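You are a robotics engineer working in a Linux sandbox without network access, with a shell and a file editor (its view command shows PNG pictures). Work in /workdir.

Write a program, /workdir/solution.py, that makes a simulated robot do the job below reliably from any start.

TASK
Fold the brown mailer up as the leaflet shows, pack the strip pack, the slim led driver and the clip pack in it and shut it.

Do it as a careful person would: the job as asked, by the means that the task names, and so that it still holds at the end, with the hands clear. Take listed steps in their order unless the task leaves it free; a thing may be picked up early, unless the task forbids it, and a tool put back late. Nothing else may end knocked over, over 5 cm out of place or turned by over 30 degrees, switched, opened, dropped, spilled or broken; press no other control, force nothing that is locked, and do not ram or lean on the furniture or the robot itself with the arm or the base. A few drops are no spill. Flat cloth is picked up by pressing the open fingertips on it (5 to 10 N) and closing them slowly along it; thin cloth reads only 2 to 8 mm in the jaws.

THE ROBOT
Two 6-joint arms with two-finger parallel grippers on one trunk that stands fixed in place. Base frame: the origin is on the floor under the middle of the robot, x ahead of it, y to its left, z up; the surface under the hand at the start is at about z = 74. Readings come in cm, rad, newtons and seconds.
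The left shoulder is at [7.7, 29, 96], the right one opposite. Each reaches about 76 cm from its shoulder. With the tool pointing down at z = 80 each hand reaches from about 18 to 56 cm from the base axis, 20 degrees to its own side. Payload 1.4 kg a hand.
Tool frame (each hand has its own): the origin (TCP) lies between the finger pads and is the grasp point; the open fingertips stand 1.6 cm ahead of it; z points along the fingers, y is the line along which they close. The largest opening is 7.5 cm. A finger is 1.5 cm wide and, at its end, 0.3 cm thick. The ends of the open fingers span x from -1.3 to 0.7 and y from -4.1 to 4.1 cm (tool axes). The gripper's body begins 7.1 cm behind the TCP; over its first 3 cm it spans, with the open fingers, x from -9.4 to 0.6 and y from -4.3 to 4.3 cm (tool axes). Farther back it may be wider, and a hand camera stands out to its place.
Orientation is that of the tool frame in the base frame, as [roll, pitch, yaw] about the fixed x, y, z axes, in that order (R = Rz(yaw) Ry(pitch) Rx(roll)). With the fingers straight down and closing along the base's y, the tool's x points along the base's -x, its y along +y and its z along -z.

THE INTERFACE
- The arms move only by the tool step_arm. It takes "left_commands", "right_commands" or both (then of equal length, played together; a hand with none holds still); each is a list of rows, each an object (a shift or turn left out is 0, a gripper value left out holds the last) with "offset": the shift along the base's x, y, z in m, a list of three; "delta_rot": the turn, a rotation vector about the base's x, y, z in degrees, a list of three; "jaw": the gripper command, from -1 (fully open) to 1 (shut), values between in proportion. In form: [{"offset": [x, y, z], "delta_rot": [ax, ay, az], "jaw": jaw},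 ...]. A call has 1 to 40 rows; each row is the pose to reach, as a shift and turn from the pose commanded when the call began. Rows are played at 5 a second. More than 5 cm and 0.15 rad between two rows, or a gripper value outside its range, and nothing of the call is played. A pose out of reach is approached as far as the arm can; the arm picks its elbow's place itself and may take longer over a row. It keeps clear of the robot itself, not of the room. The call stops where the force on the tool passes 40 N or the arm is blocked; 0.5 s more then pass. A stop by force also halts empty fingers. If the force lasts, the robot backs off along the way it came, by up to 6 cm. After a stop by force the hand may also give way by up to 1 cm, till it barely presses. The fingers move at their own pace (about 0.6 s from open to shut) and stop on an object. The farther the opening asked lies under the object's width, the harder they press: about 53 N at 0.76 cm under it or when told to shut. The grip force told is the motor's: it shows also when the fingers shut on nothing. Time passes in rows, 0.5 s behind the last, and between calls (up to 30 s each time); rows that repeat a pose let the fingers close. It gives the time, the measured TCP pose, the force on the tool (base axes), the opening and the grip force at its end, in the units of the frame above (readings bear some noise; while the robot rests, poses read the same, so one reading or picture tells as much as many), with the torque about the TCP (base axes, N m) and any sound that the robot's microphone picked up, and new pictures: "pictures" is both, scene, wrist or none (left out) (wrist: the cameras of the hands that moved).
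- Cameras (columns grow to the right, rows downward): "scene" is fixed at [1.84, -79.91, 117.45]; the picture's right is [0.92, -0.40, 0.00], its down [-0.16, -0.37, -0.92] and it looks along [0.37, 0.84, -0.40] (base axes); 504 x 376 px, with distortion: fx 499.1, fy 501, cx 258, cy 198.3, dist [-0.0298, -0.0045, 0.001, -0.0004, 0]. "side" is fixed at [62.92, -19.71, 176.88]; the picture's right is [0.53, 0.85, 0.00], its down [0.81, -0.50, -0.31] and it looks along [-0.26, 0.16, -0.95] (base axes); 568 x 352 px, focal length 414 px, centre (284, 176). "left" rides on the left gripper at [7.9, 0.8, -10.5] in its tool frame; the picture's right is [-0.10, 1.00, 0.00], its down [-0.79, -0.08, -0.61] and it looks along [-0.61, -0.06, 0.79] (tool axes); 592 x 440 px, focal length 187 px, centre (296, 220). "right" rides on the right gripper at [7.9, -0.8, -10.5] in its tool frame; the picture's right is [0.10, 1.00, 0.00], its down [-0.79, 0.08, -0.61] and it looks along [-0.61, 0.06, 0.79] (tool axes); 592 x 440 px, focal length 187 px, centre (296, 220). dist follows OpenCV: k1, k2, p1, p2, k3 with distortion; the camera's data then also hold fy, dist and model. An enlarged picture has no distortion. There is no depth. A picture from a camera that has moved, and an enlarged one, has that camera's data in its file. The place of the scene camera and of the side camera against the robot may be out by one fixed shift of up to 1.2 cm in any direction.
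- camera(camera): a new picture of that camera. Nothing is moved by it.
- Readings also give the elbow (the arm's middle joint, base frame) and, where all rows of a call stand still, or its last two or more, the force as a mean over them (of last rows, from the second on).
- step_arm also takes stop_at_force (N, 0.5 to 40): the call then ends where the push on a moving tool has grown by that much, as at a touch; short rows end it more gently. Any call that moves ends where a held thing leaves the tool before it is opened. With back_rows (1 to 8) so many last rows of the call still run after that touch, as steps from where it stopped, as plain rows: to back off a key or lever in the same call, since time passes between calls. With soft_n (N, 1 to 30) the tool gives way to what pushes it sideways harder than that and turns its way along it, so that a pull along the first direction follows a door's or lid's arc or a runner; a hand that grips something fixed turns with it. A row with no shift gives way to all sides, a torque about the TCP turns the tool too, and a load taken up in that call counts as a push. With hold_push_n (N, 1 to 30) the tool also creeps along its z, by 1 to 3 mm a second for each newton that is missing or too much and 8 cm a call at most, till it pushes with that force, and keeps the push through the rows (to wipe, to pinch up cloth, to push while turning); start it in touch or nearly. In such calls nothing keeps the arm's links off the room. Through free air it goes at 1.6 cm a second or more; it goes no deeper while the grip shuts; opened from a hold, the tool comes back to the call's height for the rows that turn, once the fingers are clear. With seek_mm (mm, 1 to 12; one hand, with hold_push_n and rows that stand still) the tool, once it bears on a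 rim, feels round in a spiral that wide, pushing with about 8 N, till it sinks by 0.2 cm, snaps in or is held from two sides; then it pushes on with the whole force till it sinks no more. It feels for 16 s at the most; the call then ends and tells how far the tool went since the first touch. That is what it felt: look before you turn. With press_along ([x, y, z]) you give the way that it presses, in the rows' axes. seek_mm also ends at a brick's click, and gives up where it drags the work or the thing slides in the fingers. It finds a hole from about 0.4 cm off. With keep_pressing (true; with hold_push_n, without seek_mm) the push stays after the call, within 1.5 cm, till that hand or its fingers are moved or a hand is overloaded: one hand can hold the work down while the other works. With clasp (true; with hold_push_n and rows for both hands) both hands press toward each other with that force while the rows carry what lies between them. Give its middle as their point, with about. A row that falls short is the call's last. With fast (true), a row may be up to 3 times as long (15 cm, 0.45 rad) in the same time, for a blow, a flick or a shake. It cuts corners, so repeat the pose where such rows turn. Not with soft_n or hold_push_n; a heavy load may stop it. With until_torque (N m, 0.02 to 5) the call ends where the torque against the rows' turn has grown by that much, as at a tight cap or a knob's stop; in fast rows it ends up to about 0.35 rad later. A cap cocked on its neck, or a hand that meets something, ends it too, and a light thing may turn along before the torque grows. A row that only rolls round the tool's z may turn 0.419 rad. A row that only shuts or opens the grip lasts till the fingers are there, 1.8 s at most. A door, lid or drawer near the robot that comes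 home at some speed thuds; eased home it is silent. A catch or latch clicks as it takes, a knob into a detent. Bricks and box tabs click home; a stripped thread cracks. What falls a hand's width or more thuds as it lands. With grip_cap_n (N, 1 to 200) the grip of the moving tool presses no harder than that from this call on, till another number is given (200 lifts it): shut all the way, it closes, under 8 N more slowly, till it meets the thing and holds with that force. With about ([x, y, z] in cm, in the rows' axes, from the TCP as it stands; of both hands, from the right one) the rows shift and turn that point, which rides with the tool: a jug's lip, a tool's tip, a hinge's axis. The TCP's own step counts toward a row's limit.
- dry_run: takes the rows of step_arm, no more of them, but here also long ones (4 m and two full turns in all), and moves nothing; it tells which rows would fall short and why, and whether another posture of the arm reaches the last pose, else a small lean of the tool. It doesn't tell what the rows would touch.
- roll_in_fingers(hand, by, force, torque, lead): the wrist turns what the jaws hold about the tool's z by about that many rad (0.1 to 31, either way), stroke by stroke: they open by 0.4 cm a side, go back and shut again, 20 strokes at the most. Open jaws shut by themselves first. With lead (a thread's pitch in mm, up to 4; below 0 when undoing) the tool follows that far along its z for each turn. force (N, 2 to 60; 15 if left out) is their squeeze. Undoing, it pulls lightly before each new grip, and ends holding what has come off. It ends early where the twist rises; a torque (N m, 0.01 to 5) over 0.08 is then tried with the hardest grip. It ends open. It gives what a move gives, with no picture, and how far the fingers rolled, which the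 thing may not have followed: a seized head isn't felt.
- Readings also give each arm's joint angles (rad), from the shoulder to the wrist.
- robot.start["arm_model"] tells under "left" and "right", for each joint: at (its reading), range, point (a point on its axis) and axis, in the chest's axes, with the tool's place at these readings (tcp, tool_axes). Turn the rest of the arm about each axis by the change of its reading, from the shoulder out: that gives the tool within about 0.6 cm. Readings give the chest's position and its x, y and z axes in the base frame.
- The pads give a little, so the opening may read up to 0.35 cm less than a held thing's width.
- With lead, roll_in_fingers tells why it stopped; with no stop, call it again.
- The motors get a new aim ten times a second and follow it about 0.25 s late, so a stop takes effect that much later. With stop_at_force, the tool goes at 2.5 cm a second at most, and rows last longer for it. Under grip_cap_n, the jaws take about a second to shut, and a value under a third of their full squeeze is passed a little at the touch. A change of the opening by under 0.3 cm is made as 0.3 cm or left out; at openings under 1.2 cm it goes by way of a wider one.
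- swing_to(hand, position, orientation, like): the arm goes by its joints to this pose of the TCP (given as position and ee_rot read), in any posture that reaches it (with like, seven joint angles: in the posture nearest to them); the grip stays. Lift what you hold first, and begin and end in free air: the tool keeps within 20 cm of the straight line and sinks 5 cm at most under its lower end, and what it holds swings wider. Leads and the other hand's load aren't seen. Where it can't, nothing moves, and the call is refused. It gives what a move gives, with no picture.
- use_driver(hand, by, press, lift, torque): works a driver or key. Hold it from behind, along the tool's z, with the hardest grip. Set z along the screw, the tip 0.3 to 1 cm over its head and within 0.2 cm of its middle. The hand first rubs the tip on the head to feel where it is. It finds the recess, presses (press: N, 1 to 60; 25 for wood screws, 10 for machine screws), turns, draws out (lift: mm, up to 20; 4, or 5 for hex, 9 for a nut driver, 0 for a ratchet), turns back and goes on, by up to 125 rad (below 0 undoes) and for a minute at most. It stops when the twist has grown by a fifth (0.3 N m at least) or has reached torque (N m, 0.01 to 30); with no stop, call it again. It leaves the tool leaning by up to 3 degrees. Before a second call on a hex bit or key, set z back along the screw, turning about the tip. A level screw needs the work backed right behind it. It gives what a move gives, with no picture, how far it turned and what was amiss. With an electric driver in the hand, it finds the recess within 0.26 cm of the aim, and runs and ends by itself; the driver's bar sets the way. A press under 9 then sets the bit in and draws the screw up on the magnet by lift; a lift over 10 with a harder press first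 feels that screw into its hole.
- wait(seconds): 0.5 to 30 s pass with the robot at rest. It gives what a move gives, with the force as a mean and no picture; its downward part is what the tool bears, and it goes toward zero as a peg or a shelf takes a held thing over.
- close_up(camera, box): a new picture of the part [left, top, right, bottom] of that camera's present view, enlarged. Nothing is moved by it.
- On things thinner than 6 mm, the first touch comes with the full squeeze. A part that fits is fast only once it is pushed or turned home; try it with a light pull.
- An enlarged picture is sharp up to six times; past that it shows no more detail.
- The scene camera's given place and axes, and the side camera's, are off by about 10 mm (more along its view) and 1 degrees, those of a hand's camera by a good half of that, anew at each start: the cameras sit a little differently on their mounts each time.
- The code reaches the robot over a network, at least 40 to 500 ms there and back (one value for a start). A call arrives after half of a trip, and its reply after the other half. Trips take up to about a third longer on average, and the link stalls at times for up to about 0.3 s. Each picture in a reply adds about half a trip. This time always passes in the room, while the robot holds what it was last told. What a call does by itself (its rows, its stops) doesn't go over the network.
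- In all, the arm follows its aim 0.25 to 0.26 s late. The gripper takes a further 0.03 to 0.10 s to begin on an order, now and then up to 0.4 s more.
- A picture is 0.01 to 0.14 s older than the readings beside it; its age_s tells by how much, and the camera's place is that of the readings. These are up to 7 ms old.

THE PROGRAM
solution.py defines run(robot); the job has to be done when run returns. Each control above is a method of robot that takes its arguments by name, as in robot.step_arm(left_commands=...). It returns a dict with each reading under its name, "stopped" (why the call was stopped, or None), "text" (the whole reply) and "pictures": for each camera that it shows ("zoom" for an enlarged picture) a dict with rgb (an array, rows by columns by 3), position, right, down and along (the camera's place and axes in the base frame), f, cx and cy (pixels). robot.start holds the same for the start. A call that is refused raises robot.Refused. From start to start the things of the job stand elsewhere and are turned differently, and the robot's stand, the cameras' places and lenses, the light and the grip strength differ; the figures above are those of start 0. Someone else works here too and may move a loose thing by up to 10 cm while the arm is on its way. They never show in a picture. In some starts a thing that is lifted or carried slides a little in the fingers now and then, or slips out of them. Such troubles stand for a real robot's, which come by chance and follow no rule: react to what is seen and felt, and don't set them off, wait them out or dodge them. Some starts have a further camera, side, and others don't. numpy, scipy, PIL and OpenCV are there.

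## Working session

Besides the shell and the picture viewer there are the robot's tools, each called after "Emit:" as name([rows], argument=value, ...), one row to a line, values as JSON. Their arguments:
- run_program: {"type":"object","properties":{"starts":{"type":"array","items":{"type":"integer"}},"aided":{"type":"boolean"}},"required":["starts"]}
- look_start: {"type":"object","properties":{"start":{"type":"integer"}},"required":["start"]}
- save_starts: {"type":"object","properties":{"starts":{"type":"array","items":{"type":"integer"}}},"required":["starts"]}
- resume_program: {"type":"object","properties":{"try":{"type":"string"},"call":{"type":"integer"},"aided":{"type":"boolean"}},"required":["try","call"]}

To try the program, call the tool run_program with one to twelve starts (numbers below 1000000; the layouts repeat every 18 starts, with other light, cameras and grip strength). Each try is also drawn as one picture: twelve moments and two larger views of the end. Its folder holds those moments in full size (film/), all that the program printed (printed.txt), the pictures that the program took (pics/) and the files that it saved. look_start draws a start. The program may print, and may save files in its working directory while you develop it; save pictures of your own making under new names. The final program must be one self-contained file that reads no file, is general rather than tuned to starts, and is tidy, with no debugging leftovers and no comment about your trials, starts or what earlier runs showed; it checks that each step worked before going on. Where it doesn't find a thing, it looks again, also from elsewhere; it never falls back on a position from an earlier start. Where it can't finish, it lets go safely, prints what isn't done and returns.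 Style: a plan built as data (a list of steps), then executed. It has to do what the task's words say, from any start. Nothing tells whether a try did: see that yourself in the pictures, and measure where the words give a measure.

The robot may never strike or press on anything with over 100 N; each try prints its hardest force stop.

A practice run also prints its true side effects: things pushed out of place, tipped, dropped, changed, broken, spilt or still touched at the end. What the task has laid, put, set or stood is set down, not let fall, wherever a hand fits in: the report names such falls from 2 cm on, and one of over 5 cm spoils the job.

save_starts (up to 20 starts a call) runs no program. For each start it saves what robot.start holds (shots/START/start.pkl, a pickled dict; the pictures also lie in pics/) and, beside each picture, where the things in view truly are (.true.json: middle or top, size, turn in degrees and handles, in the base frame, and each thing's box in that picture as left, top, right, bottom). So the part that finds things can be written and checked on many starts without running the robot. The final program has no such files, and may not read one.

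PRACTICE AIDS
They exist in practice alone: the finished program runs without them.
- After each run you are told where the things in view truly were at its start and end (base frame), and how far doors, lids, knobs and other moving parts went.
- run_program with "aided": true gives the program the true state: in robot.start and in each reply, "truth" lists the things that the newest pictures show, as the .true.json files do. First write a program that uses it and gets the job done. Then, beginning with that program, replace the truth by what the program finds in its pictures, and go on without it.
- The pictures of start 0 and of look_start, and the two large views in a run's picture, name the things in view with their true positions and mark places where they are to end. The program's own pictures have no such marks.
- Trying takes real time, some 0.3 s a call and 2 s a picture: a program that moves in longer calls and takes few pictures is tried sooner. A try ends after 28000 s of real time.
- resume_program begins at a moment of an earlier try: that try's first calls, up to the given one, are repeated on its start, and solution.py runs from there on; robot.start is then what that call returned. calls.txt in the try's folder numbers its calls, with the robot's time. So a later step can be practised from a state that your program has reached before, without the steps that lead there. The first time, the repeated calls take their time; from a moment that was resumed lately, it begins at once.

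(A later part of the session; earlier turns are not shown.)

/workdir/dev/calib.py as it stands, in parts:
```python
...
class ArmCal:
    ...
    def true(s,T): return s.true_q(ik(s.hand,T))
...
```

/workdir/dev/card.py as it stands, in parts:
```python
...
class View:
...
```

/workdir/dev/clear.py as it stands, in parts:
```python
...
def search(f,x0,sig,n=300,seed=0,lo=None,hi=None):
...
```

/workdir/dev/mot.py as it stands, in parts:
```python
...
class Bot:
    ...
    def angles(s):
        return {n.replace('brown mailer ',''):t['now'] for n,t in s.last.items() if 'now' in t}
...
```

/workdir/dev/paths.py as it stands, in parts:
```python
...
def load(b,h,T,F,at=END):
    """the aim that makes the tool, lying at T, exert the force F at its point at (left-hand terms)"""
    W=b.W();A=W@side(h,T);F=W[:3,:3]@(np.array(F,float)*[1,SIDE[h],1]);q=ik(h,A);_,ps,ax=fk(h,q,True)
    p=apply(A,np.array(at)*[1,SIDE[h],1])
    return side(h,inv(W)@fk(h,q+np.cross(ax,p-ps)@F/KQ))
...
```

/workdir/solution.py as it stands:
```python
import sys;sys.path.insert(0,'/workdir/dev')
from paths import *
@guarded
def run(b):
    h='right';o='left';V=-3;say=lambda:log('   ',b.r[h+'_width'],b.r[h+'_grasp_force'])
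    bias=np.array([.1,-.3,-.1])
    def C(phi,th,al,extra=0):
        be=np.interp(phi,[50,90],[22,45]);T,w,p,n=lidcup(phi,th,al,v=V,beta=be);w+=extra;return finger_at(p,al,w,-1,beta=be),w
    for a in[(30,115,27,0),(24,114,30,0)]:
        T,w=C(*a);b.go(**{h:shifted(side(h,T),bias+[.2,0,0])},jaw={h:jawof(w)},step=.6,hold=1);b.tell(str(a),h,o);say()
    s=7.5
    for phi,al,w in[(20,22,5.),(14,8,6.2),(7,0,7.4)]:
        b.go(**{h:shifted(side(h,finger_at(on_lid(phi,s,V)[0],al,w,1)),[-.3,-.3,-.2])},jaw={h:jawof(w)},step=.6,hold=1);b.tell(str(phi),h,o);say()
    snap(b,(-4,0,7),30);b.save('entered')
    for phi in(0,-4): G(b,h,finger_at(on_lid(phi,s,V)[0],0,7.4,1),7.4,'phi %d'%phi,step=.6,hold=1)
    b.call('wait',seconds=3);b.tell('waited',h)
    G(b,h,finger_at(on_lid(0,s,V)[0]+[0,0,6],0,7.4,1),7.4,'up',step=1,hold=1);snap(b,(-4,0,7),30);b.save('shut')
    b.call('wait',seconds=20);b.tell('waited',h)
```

```bash
cd /workdir && cat runs/*/log.txt runs/*/printed.txt 2>/dev/null | grep -h "note #" | sed 's/note #[0-9]*: //' | sed 's/[0-9]\+\(\.[0-9]*\)\?/N/g' | cut -c1-420 | sort | uniq -c | sort -rn | head -24; cat runs/*/log.txt runs/*/printed.txt | grep -h "out of reach" | tail -3 | cut -c1-400;  cat runs/*/log.txt runs/*/printed.txt | grep -hi "dry\|fall short\|falls short" | head -5 | cut -c1-400; python3 -c "
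import json
for t in json.load(open('shots/3/pics/000_scene.true.json'))['things']: print(t['name'],t.get('centre'),t.get('size'),t.get('yaw'))" | grep -v "mailer "
```

```text
     11   ['stops so far: N, the hardest at N N']
      8   ['stopped in row N (left hand): the held thing left the tool; the commanded pose is now the measured one']
      8   ['right hand out of reach, approached as far as the arm can: row N (row N: joint N at its end (N is at the shoulder); short by N cm and N rad)']
      8   ['left hand out of reach, approached as far as the arm can: row N (row N: the arm would meet the other arm; short by N cm and N rad)']
      6   ["left hand out of reach, approached as far as the arm can: row N (row N: the arm would meet the robot's body; short by N cm and N rad)"]
      4   ['stopped in row N (right hand): the held thing left the tool; the commanded pose is now the measured one']
      4   ["right hand out of reach, approached as far as the arm can: row N (row N: the arm would meet the robot's body; short by N cm and N rad)"]
      2   ['stops so far: N, the hardest at N N', 'stopped in row N (left hand): the force on the tool passed its limit at N N (the readings are from after the stop); the commanded pose is now the measured one']
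      2   ['stopped in row N (left hand): the force on the tool passed its limit at N N (the readings are from after the stop); the commanded pose is now the measured one']
      2   ['left hand out of reach, approached as far as the arm can: row N (row N: joint N at its end (N is at the shoulder); short by N cm and N rad)']
      2   ['heard: click, click']
      2   ["stopped in row N (left hand): the force on the tool changed by as much as was asked; the commanded pose now lies on the row's line, as far along as the tool got"]
      1   ['stopped in row N (right hand): the force on the tool passed its limit at N N (the readings are from after the stop); the commanded pose is now the measured one']
      1   ["left hand out of reach, approached as far as the arm can: row N (row N: the arm would meet the robot's body; short by N cm and N rad)", 'stops so far: N, the hardest at N N']
      1   ["left hand out of reach, approached as far as the arm can: row N (row N: the arm can't take that pose from this posture; short by N cm and N rad)"]
  note #66: ['left hand out of reach, approached as far as the arm can: row 2 (row 2: the arm would meet the other arm; short by 0.4 cm and 0.0 rad)']
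  note #130: ["left hand out of reach, approached as far as the arm can: row 1 (row 1: the arm can't take that pose from this posture; short by 0.0 cm and 0.087 rad)"]
  note #104: ['right hand out of reach, approached as far as the arm can: row 6 (row 6: joint 4 at its end (1 is at the shoulder); short by 0.9 cm and 0.0 rad)']
limit 0 180 5 45 left hand would fall short: row 1 (row 1: the arm would meet the other arm; short by 0.8 cm and 0.017 rad; no clear posture reaches the last pose from
limit 0 180 20 19.8 left hand would fall short: row 1 (row 1: the arm would meet the robot's body; short by 0.6 cm and 0.0 rad; no clear posture reaches the last pose fro
limit 0 90 5 45 left hand would fall short: row 1 (row 1: the arm would meet the other arm; short by 4.5 cm and 0.524 rad; no clear posture reaches the last pose from
limit 0 90 20 20.9 left hand would fall short: row 1 (row 1: the arm would meet the robot's body; short by 0.6 cm and 0.035 rad; no clear posture reaches the last pose f
limit 0 -90 5 45 left hand would fall short: row 1 (row 1: the arm would meet the other arm; short by 4.3 cm and 0.541 rad; no clear posture reaches the last pose from
strip pack [27.2, -47.9, 74.8] [12.2, 3.2, 1.6] 175.0
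slim led driver [25.6, 18.3, 74.9] [8.8, 3.8, 1.8] 8.0
clip pack [52.5, -0.6, 74.8] [5.6, 4.2, 1.7] -145.0
```

```bash
cd /workdir && head -5 runs/024_start2/solution.py; cut -c1-220 runs/024_start2/log.txt; cut -c1-260 runs/027_start2/log.txt | head -14; cut -c1-250 runs/057_start2/log.txt | head -16
```

```text
import sys;sys.path.insert(0,'/workdir/dev')
from paths import *
def run(robot):
    b=Rig(robot);h='left';o=other(h);s=SIDE[h]
    b.go(left=tool([5,18,10],lean(-90,20),hz(180)),right=side('right',holder(-2.5,3,9)),step=4)
state off by [0.0, 0.02, 0.02, 0.0, 0.01, 0.02, 0.01]
resumed /workdir/states/30.2_36.46_13.0_80.14_36.38_-6.84_80.1.pkl
hold #12 t=36.8 right [-2.54, -3.09, 0.01] lag [-0.04, -0.09, 0.81] F [-6.5, -5.5, 19.5] box [-0.0, 0.0, 0.1] -0.0 0 {}
push #15 t=42.5 left [9.29, 13.92, 1.08] lag [-0.01, 1.05, -0.39] F [4.0, 10.2, 1.9] box [-0.0, 0.0, 0.1] -0.0 0 {}
top #16 t=46.5 left [9.59, 12.44, 4.01] lag [0.29, 0.96, -0.34] F [7.0, 4.7, 0.3] box [0.1, -0.1, 0.1] -0.0 0 {'Lbe': 37}
off #17 t=49.2 box [0.1, -0.1, 0.1] -0.0 0 {'Lbe': 14}
under #18 t=52.4 left [9.5, 11.12, 2.54] lag [0.2, 0.34, 0.02] F [0.3, 1.1, 0.8] box [0.2, -0.1, 0.1] -1.0 0 {'Lbe': 38}
grip #19 t=54.5 left [9.38, 11.29, 2.21] lag [0.08, -0.03, 0.23] F [-2.5, -0.1, 3.4] box [0.2, -0.1, 0.1] -1.0 0 {'Lbe': 45}
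0.19
raised #21 t=59.5 left [6.16, 6.03, 3.92] lag [-0.3, -0.15, 0.04] F [-0.6, 1.6, 3.6] box [1.1, -6.2, 0.3] 6.0 1 {'Lbe': 40, 'back': 52}
box at [36.7, -0.2] -0.7
hold #23 t=62.6 right [-2.44, -3.08, -0.06] lag [0.06, -0.08, 0.74] F [-6.3, -4.2, 23.2] box [-0.0, 0.0, 0.1] 1.0 0 {'Lbe': 40, 'back': 52}
released #26 t=68.0 left [7.69, 16.47, 4.88] lag [-0.03, 0.05, -0.18] F [-0.7, 0.2, -2.8] box [0.2, 0.0, 0.1] -0.0 0 {'Lbe': 22, 'back': 19}
SAVED P1 call 27 t 69.3
state off by [0.0, -0.02, 0.03, 0.0, 0.0, 0.02, 0.02]
resumed /workdir/states/69.3_44.11_17.71_80.08_33.18_-2.3_76.22.pkl
box at [36.88, -0.2] -0.9
in #28 t=72.0 left [8.36, 11.15, 2.21] lag [-0.09, 0.04, -0.05] F [5.3, -0.0, -2.0] box [0.0, 0.0, 0.1] -0.0 0 {'Lbe': 22, 'back': 19}
grip #29 t=73.7 left [8.39, 11.06, 2.38] lag [-0.06, -0.05, 0.12] F [2.2, 0.8, 0.7] box [0.0, 0.0, 0.1] -0.0 0 {'Lbe': 36, 'back': 19}
0.19
raised #32 t=86.3 left [5.26, 10.82, 3.49] lag [-0.26, -0.15, 0.0] F [-0.0, 1.1, 2.7] box [-0.1, -0.3, 0.2] 2.0 0 {'Lbe': 40, 'back': 72}
in #33 t=88.9 right [7.24, -11.7, 3.6] lag [-0.05, -0.11, 0.04] F [1.2, 0.1, 0.5] box [-0.1, -0.3, 0.2] 2.0 0 {'Lbe': 40, 'back': 72}
pinch #34 t=90.6 right [7.46, -11.73, 3.47] lag [0.17, -0.14, -0.1] F [-2.4, -0.2, 1.6] box [0.0, -0.4, 0.1] 2.0 0 {'Lbe': 40, 'Rbe': 2, 'back': 71}
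0.22
released #38 t=94.6 left [3.85, 16.85, 6.84] lag [-0.01, 0.01, -0.12] F [0.6, -0.8, -2.6] box [-0.3, -0.3, 0.2] 2.0 1 {'Rbe': 2, 'Lbe': 22, 'back': 67}
up #39 t=96.3 right [5.61, -11.55, 3.94] lag [-0.16, 0.04, 0.11] F [2.9, -1.4, -1.0] box [-0.6, -0.2, 0.4] 2.0 2 {'Rbe': 2, 'Lbe': 22, 'back': 88}
box at [36.28, -0.37] 0.9
in #40 t=102.8 left [5.63, 11.66, 3.84] lag [0.09, 0.11, 0.0] F [-2.9, -0.3, 2.3] box [0.0, 0.1, 0.4] 0.0 2 {'Lbe': 22, 'Rbe': 2, 'back': 88}
state off by [-2.1, -0.62, 4.36, 1.78, 0.63, -2.48, 5.59]
resumed /workdir/states/126.9_51.54_17.91_84.02_51.05_-17.82_83.89.pkl
round #53 t=136.1 left [-10.91, 8.23, 9.63] lag [0.01, 0.03, 0.23] F [1.2, 0.6, 0.6] box [0.1, 0.1, 1.3] 0.0 11 {'back': 74}
under #54 t=139.1 left [-8.21, 5.32, 2.54] lag [-0.13, 0.12, 0.23] F [-1.4, -0.3, 2.8] box [0.1, 0.1, 1.3] 0.0 11 {'back': 74}
clamp #55 t=142.6 left [-7.73, 5.04, 3.86] lag [0.56, -0.16, 0.87] F [-3.3, 1.0, 4.3] box [0.3, -0.1, 1.2] 0.0 10 {'front': 32, 'back': 74}
width 0.53 7.4
free #57 t=146.3 right [6.31, -17.97, 12.48] lag [0.09, 0.09, -0.16] F [5.4, -1.3, -1.0] box [0.3, -0.1, 1.2] 0.0 10 {'front': 32, 'Rbe': -4, 'back': 74}
upright #58 t=149.3 left [-4.89, 5.01, 4.48] lag [0.82, -0.19, 0.54] F [-3.1, 0.9, 2.0] box [0.8, -0.3, 0.9] -1.0 7 {'front': 84, 'Rbe': -4, 'back': 74, 'Lbe': -4}
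width 0.22 58.1
  note #59: ["stopped in row 8 (left hand): the force on the tool changed by as much as was asked; the commanded pose now lies on the row's line, as far along as the tool got"]
  stopped: stopped in row 8 (left hand): the force on the tool changed by as much as was asked; the commanded pose now lies on the row's line, as far along as the tool got
down #59 t=151.7 left [-4.93, 4.98, 3.05] lag [0.0, 0.0, 0.0] F [-0.6, 0.0, 2.6] box [0.7, -0.3, 0.2] -2.0 0 {'front': 91, 'Rbe': -4, 'back': 74, 'Lbe': -4}
[-4.87, 5.8, 4.43] [-5.9, 6.0, 4.34]
box at [45.24, -1.8] -9.7
carried #60 t=154.1 left [-5.24, 5.01, 3.18] lag [0.53, -0.16, 0.13] F [0.9, -0.5, 2.4] box [0.7, -0.1, 0.3] -1.0 1 {'front': 89, 'Rbe': -4, 'back': 74, 'Lbe': -4}
box at [40.7, -0.08] -0.6
```

```bash
mkdir -p /workdir/src && cd /workdir/src && cat > a_geometry.py <<'E'
"""Folds a roll-end mailer from its flat blank, packs three things in it and shuts it.

Lengths are in cm and angles in degrees, joint angles and rotation vectors in rad. A pose is a
4 x 4 matrix. The mailer's frame lies on the table under the middle of its floor, with u toward
the lid, v to the left and z up. Poses and forces of the hands are written in that frame as for
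the left hand, and are mirrored for the right one.
"""
import re

import cv2
import numpy as np
from scipy.optimize import least_squares
from scipy.spatial.transform import Rotation

TABLE = 74.0
SIDE = {'left': 1, 'right': -1}
OTHER = {'left': 'right', 'right': 'left'}
U, V, UP = np.eye(3)


class Trouble(Exception):
    """A step did not work."""


# ---------------------------------------------------------------------------------- geometry

def sin(degrees):
    return np.sin(np.radians(degrees))


def cos(degrees):
    return np.cos(np.radians(degrees))


def unit(vector):
    return np.asarray(vector, float) / np.linalg.norm(vector)


def rotation(vector):
    return cv2.Rodrigues(np.asarray(vector, float))[0]


def rotation_vector(matrix):
    return Rotation.from_matrix(matrix).as_rotvec()


def pose(position=(0, 0, 0), axes=np.eye(3)):
    result = np.eye(4)
    result[:3, :3], result[:3, 3] = axes, position
    return result


def inverse(frame):
    return pose(-frame[:3, :3].T @ frame[:3, 3], frame[:3, :3].T)


def apply(frame, points):
    return np.asarray(points, float) @ frame[:3, :3].T + frame[:3, 3]


def hinge(point, axis, degrees):
    turn = rotation(np.radians(degrees) * np.asarray(axis, float))
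    return pose(point - turn @ point, turn)


def twist(six):
    return pose(six[:3], rotation(six[3:6]))


def flat(x, y, yaw, z=TABLE):
    return pose([x, y, z], rotation(np.radians(yaw) * UP))


def yaw_of(frame):
    return np.degrees(np.arctan2(frame[1, 0], frame[0, 0]))


def shifted(frame, shift):
    return pose(frame[:3, 3] + shift, frame[:3, :3])


def backed(frame, distance):
    """The pose that lies back along the fingers."""
    return frame @ pose([0, 0, -distance])


def blend(first, last, share):
    turn = rotation(share * rotation_vector(last[:3, :3] @ first[:3, :3].T))
    return pose(first[:3, 3] + share * (last[:3, 3] - first[:3, 3]), turn @ first[:3, :3])


def mirrored(hand, frame):
    mirror = np.diag([1, SIDE[hand], 1, 1])
    return mirror @ frame @ mirror


def heading(azimuth):
    return np.array([cos(azimuth), sin(azimuth), 0])


def lean(azimuth, tilt):
    """The direction that is tilted from straight down toward an azimuth."""
    return sin(tilt) * heading(azimuth) - cos(tilt) * UP


FINGER_END = (0.08, 0, 1.6)
TCP = (0, 0, 0)


def tool(point, along, camera_side, part=FINGER_END):
    """The tool pose that has the given part of the tool at the point."""
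    z = unit(along)
    x = unit(camera_side - (camera_side @ z) * z)
    axes = np.stack([x, np.cross(z, x), z], 1)
    return pose(point - axes @ part, axes)


# -------------------------------------------------------------------------------------- arms

class Arm:
    """An arm's kinematics, with the errors that set its true poses apart from its readings."""

    LOW = np.array([-2.583, -1.535, 0.035, -1.535, 0.035, -2.059])
    HIGH = np.array([3.019, 2.059, 3.054, 1.535, 3.106, 2.059])
    SQUARE = np.array([0, 0, np.pi / 2, 0, np.pi / 2, 0])
    STIFFNESS = np.array([33000, 34000, 32000, 1500, 1400, 1050])  # N cm per rad
    # Spread of the errors: the arm's foot (6), its joints (6), its camera's mount (6).
    SPREAD = np.r_[1.5, 1, 0.6, [0.012] * 3, [0.015] * 3, [0.06] * 3, 0.6, 0.6, 0.9, [0.012] * 3]

    def __init__(self, hand, mount):
        self.sign = sign = SIDE[hand]
        self.points = np.array([[x, 30 * sign, z] for x, z in (
            (6, 92), (8, 96), (8, 122.4), (32.5, 128.4), (39.9, 128.4), (43.43, 128.4))])
        self.axes = np.array([-sign * UP, V, V, V, sign * UP, -sign * U])
        self.stretched = tool([56.53, 30 * sign, 124], U, -UP, TCP)
        self.given_mount = mount
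        self.set_errors(np.zeros(18))

    def set_errors(self, errors):
        self.errors = errors
        self.foot = pose(self.points[0]) @ twist(errors[:6]) @ pose(-self.points[0])
        self.mount = self.given_mount @ twist(errors[12:])

    def chain(self, joints):
        """The tool pose, and each joint's point and axis."""
        frame, points, axes = np.eye(4), [], []
        for point, axis, turn in zip(self.points, self.axes, joints - self.SQUARE):
            points.append(apply(frame, point))
            axes.append(frame[:3, :3] @ axis)
            frame = frame @ hinge(point, axis, np.degrees(turn))
        return frame @ self.stretched, np.array(points), np.array(axes)

    def joints(self, frame):
        """The joint angles for a tool pose, whatever their range."""
        x, z = frame[:3, 0], frame[:3, 2]
        wrist = frame[:3, 3] - 16.63 * z - 4.4 * x - [6, 30 * self.sign, 96]
        azimuth = np.arctan2(wrist[1], wrist[0])
        out = heading(np.degrees(azimuth))
        yaw = np.arcsin(np.clip(z @ np.cross(UP, out), -1, 1))
        pitch = (np.arctan2(-z[2], z @ out) + 1.5) % (2 * np.pi) - 1.5
        reach, height = wrist @ out - 2 - 7.4 * np.cos(pitch), wrist[2] + 7.4 * np.sin(pitch)
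        upper, fore, span = 26.4, np.hypot(24.5, 6), np.hypot(reach, height)
        if not 3 < span < upper + fore:
            raise Trouble('a place is out of reach')
        shoulder = np.arctan2(reach, height) - np.arccos(
            (upper ** 2 + span ** 2 - fore ** 2) / (2 * upper * span))
        elbow = np.pi + np.arctan2(6, 24.5) - np.arccos(
            (upper ** 2 + fore ** 2 - span ** 2) / (2 * upper * fore))
        unrolled = -np.sin(pitch) * out - np.cos(pitch) * UP
        roll = np.arctan2(np.cross(unrolled, x) @ z, unrolled @ x)
        return np.array([-self.sign * azimuth, shoulder, elbow, pitch - shoulder - elbow + np.pi / 2,
                         np.pi / 2 + self.sign * yaw, -self.sign * roll])

    def true_at(self, joints):
        return self.foot @ self.chain(joints + self.errors[6:12])[0]

    def true(self, read):
        return self.true_at(self.joints(read))

    def joints_for(self, true):
        return self.joints(inverse(self.foot) @ true) - self.errors[6:12]

    def told(self, true):
        return self.chain(self.joints_for(true))[0]

    def margin(self, true):
        """How far the joints stay from their ends at a pose; below 0 it is out of reach."""
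        try:
            joints = self.joints_for(true)
        except Trouble:
            return -1.0
        return np.minimum(joints - self.LOW, self.HIGH - joints).min()

    def sprung(self, frame, force, part):
        """The aim at which the soft joints make a part of the tool exert a force at this pose."""
        joints = self.joints(frame)
        _, points, axes = self.chain(joints)
        torques = np.cross(axes, apply(frame, part) - points) @ force
        return self.chain(joints + torques / self.STIFFNESS)[0]

    def between(self, first, last, share):
        """A pose on the straight way; wide turns follow the joints so as to stay in their range."""
        result = blend(first, last, share)
        if np.linalg.norm(rotation_vector(last[:3, :3] @ first[:3, :3].T)) > 1:
            joints = (1 - share) * self.joints(first) + share * self.joints(last)
            result[:3, :3] = self.chain(joints)[0][:3, :3]
        return result


E
cat > b_mailer.py <<'E'
# ------------------------------------------------------------------------------- the mailer

CARD = 0.27  # thickness
BASE_U, BASE_V = 5.9, 9.84  # creases around the floor
EAR_V, WING_V = 9.49, 8.7
LID_U, TUCK_U = 12.66, 24.15
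TOP_V, INNER_V = 16.53, 17.21


def cut_blank():
    """For each panel: its parent, a point and the axis of its crease, and its outline when flat."""
    def symmetric(half):
        return half + [(u, -v) for u, v in half[::-1]]

    ear = [(6.3, EAR_V), (6.3, 14.7), (6.65, 15.05), (10.9, 15.05), (12.25, 12.6), (12.45, EAR_V)]
    panels = {
        'base': (None, BASE_U * U, V, symmetric([(BASE_U, BASE_V), (-BASE_U, BASE_V)])),
        'front': ('base', -BASE_U * U, V, symmetric(
            [(-11.6, 0.01), (-11.73, 0.5), (-12.1, 0.9), (-12.65, 1.05), (-12.65, 9.6), (-BASE_U, 9.6)])),
        'back': ('base', BASE_U * U, -V, symmetric([(12.7, 9.6), (BASE_U, 9.6)])),
        'lid': ('back', LID_U * U, -V, symmetric([(24.2, 8.8), (LID_U, 8.8)])),
        'tuck': ('lid', TUCK_U * U, -V, symmetric(
            [(30.3, 6.1), (30.13, 6.95), (29.65, 7.65), (28.95, 8.13), (28.1, 8.3), (TUCK_U, 8.3)])),
    }
    for hand, sign in SIDE.items():
        for name, parent, crease, outline in (
                ('front ear', 'front', EAR_V, [(-u, v) for u, v in ear]),
                ('back ear', 'back', EAR_V, ear),
                ('wing', 'lid', WING_V, [(13.05, WING_V), (13.15, 9.7), (13.55, 10.7), (14.2, 11.65),
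                                         (15.15, 12.65), (16.4, 13.6), (17.9, 14.55), (21.55, 14.55),
                                         (23.55, WING_V)]),
                ('outer', 'base', BASE_V, [(6.08, BASE_V), (6.08, 16.62), (-6.08, 16.62), (-6.08, BASE_V)]),
                ('top', hand + ' outer', TOP_V, [(5.68, TOP_V), (5.66, INNER_V), (-5.66, INNER_V), (-5.68, TOP_V)]),
                ('inner', hand + ' top', INNER_V, [(5.66, INNER_V), (5.33, 23.83), (-5.33, 23.83), (-5.66, INNER_V)])):
            panels[f'{hand} {name}'] = (parent, sign * crease * V, sign * U, [(u, sign * v) for u, v in outline])
    return {name: (*rest, np.array(outline)) for name, (*rest, outline) in panels.items()}


PANELS = cut_blank()


def panel(name, angles):
    """The pose of a panel's middle plane. The angle 'base' tips the floor up about the back crease."""
    if name is None:
        return pose(CARD / 2 * UP)
    parent, point, axis, _ = PANELS[name]
    return panel(parent, angles) @ hinge(point, axis, angles.get(name, 0))


def spring_back(most):
    """The angle at which a crease comes to rest after it was bent so far."""
    return 0.58 * most - 8


def crease_force(angle, length, lever):
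    """The force that bends a crease further."""
    return 0.047 * length * (0.42 * angle + 27) / lever


E
cat > d_job.py <<'E'
# ------------------------------------------------------------------------- moving the hands

OPEN = 7.5


class Job:
    """The robot's two hands, and what is known of the mailer and the things to pack."""

    def __init__(self, robot):
        self.robot, self.reading = robot, robot.start
        self.aims = {hand: self.read(hand) for hand in SIDE}
        self.arms = {hand: Arm(hand, inverse(self.read(hand)) @ View(robot.start['pictures'][hand]).pose)
                     for hand in SIDE}
        self.place = flat(35, 0, 0)
        self.angles = dict.fromkeys(PANELS, 0.0)
        self.things = {}
        self.heard = ''

    def call(self, control, **arguments):
        reply = getattr(self.robot, control)(**arguments)
        if 'left_position' in reply:
            self.reading = reply
        self.heard += ' '.join(re.findall('heard: (.*)', reply['text']))
        return reply

    def read(self, hand):
        axes = Rotation.from_euler('xyz', self.reading[hand + '_ee_rot']).as_matrix()
        return pose(self.reading[hand + '_position'], axes)

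    def width(self, hand):
        return self.reading[hand + '_width']

    def to_room(self, hand, frame):
        return self.place @ mirrored(hand, frame)

    def from_room(self, hand, frame):
        return mirrored(hand, inverse(self.place) @ frame)

    def true(self, hand):
        return self.arms[hand].true(self.read(hand))

    def at(self, hand):
        return self.from_room(hand, self.true(hand))

    def aim(self, hand):
        return self.from_room(hand, self.arms[hand].true(self.aims[hand]))

    def margin(self, hand, poses):
        return min(self.arms[hand].margin(self.to_room(hand, frame)) for frame in poses)

    def pushing(self, hand, frame, force, part=FINGER_END):
        """The aim that makes a part of the tool exert a force when the tool is at this pose."""
        mirror = np.array([1, SIDE[hand], 1])
        force = self.place[:3, :3] @ (mirror * force)
        return self.from_room(hand, self.arms[hand].sprung(self.to_room(hand, frame), force, mirror * part))

    def command(self, hand, frame):
        aim = self.aims[hand]
        return {'offset': ((frame[:3, 3] - aim[:3, 3]) / 100).tolist(),
                'delta_rot': np.degrees(rotation_vector(frame[:3, :3] @ aim[:3, :3].T)).tolist()}

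    def play(self, rows, widths, **options):
        """Plays rows of poses as the robot reads them. Tells whether it stopped at a touch."""
        count, done, hitches = len(next(iter(rows.values()))), 0, 0
        while done < count:
            end, commands = min(done + 40, count), {}
            for hand in rows:
                commands[hand + '_commands'] = [self.command(hand, frame) for frame in rows[hand][done:end]]
                for row, width in zip(commands[hand + '_commands'], widths.get(hand, [])[done:end]):
                    row['jaw'] = float(np.clip(1 - 2 * width / OPEN, -1, 1))
            reply = self.call('step_arm', **commands, **options)
            stopped = reply['stopped']
            short = re.search(r'out of reach.*?row (\d+) \((.*?short by ([\d.]+) cm and ([\d.]+) rad)', reply['text'])
            if not stopped and not short:
                self.aims.update({hand: rows[hand][end - 1] for hand in rows})
                done = end
                continue
            self.aims.update({hand: self.read(hand) for hand in rows})
            hitches += 1
            if stopped and 'as much as was asked' in stopped:
                return True
            if stopped and 'left the tool' in stopped and hitches < 20:
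                done += int(re.search(r'row (\d+)', stopped).group(1)) - 1
            elif not stopped and float(short.group(3)) < 1 and float(short.group(4)) < 0.1 and hitches < 6:
                done += int(short.group(1))
            else:
                raise Trouble(stopped or short.group(2))
            rest = {hand: self.lay_out({hand: [rows[hand][done]]}, 2.5)[0][hand] for hand in rows if done < count}
            if any(len(way) > 1 for way in rest.values()):
                self.play(self.lay_out({hand: [rows[hand][done]] for hand in rows}, 2.5)[0], {})
        return False

    def lay_out(self, ways, step):
        """Rows from the present aims through the ways' poses, and the row at which each is reached."""
        rows, last, marks = {hand: [] for hand in ways}, dict(self.aims), []
        for goals in zip(*ways.values()):
            count = 1
            for hand, goal in zip(ways, goals):
                axes = [self.arms[hand].between(last[hand], goal, share)[:3, :3] for share in np.linspace(0, 1, 7)]
                turn = 6 * max(np.linalg.norm(rotation_vector(b @ a.T)) for a, b in zip(axes, axes[1:]))
                distance = np.linalg.norm(goal[:3, 3] - last[hand][:3, 3])
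                count = max(count, int(np.ceil(max(distance / step, turn / 0.12) - 1e-6)))
            for hand, goal in zip(ways, goals):
                rows[hand] += [self.arms[hand].between(last[hand], goal, (k + 1) / count) for k in range(count)]
                last[hand] = goal
            marks.append(len(rows[hand]) - 1)
        return rows, marks

    def travel(self, ways, widths=None, step=2.5, hold=0, **options):
        """Leads hands through true poses in the room; a width is one for all poses or one for each."""
        ways = {hand: [self.arms[hand].told(frame) for frame in np.reshape(way, (-1, 4, 4))]
                for hand, way in ways.items()}
        rows, marks = self.lay_out(ways, step)
        rows = {hand: way + way[-1:] * hold for hand, way in rows.items()}
        widths = {hand: np.interp(np.arange(len(rows[hand])), marks, np.broadcast_to(width, len(marks)))
                  for hand, width in (widths or {}).items() if width is not None}
        return self.play(rows, widths, **options)

    def move_both(self, ways, widths=None, **options):
        return self.travel({hand: self.to_room(hand, np.array(way)) for hand, way in ways.items()},
                           widths, **options)

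    def move(self, hand, way, width=None, **options):
        return self.move_both({hand: way}, {hand: width}, **options)

    def grip(self, hand, frame, low=0.1, high=0.8):
        """Shuts the fingers at a pose, and tells whether they hold card."""
        self.move(hand, frame, 0, step=1, hold=2)
        return low < self.width(hand) < high

    def let_go(self, hand, width=3, back=7):
        here = self.at(hand)
        self.move(hand, here, width, hold=2)
        self.move(hand, backed(here, back), step=3)

    def settle(self, hand, frame):
        """Aims beyond a pose by what the hand lags behind; the aim's height is the pose's."""
        here, aim = self.at(hand), self.aim(hand)
        position = aim[:3, 3] + frame[:3, 3] - here[:3, 3]
        position[2] = frame[2, 3]
        self.move(hand, pose(position, frame[:3, :3] @ here[:3, :3].T @ aim[:3, :3]), step=0.6, hold=1)

    def look(self, doubts=None, hands=SIDE, shift=1.0):
        """Measures the mailer's place, doubtful by shift, and the angles named: name -> (guess, doubt)."""
        views = [self.view(hand) for hand in hands]
        doubts = doubts or {}
        self.angles.update({name: guess for name, (guess, _) in doubts.items()})
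        self.place, self.angles = fit_mailer(
            views, self.place, self.angles, {name: doubt for name, (_, doubt) in doubts.items()}, shift)

    def view(self, hand):
        picture = self.call('camera', camera=hand)['pictures'][hand]
        view, arm = View(picture), self.arms[hand]
        view.read = view.pose @ inverse(arm.given_mount)
        view.hand, view.width = hand, self.width(hand)
        view.pose = arm.true(view.read) @ arm.mount
        return view


E
```

```text
(no output)
```

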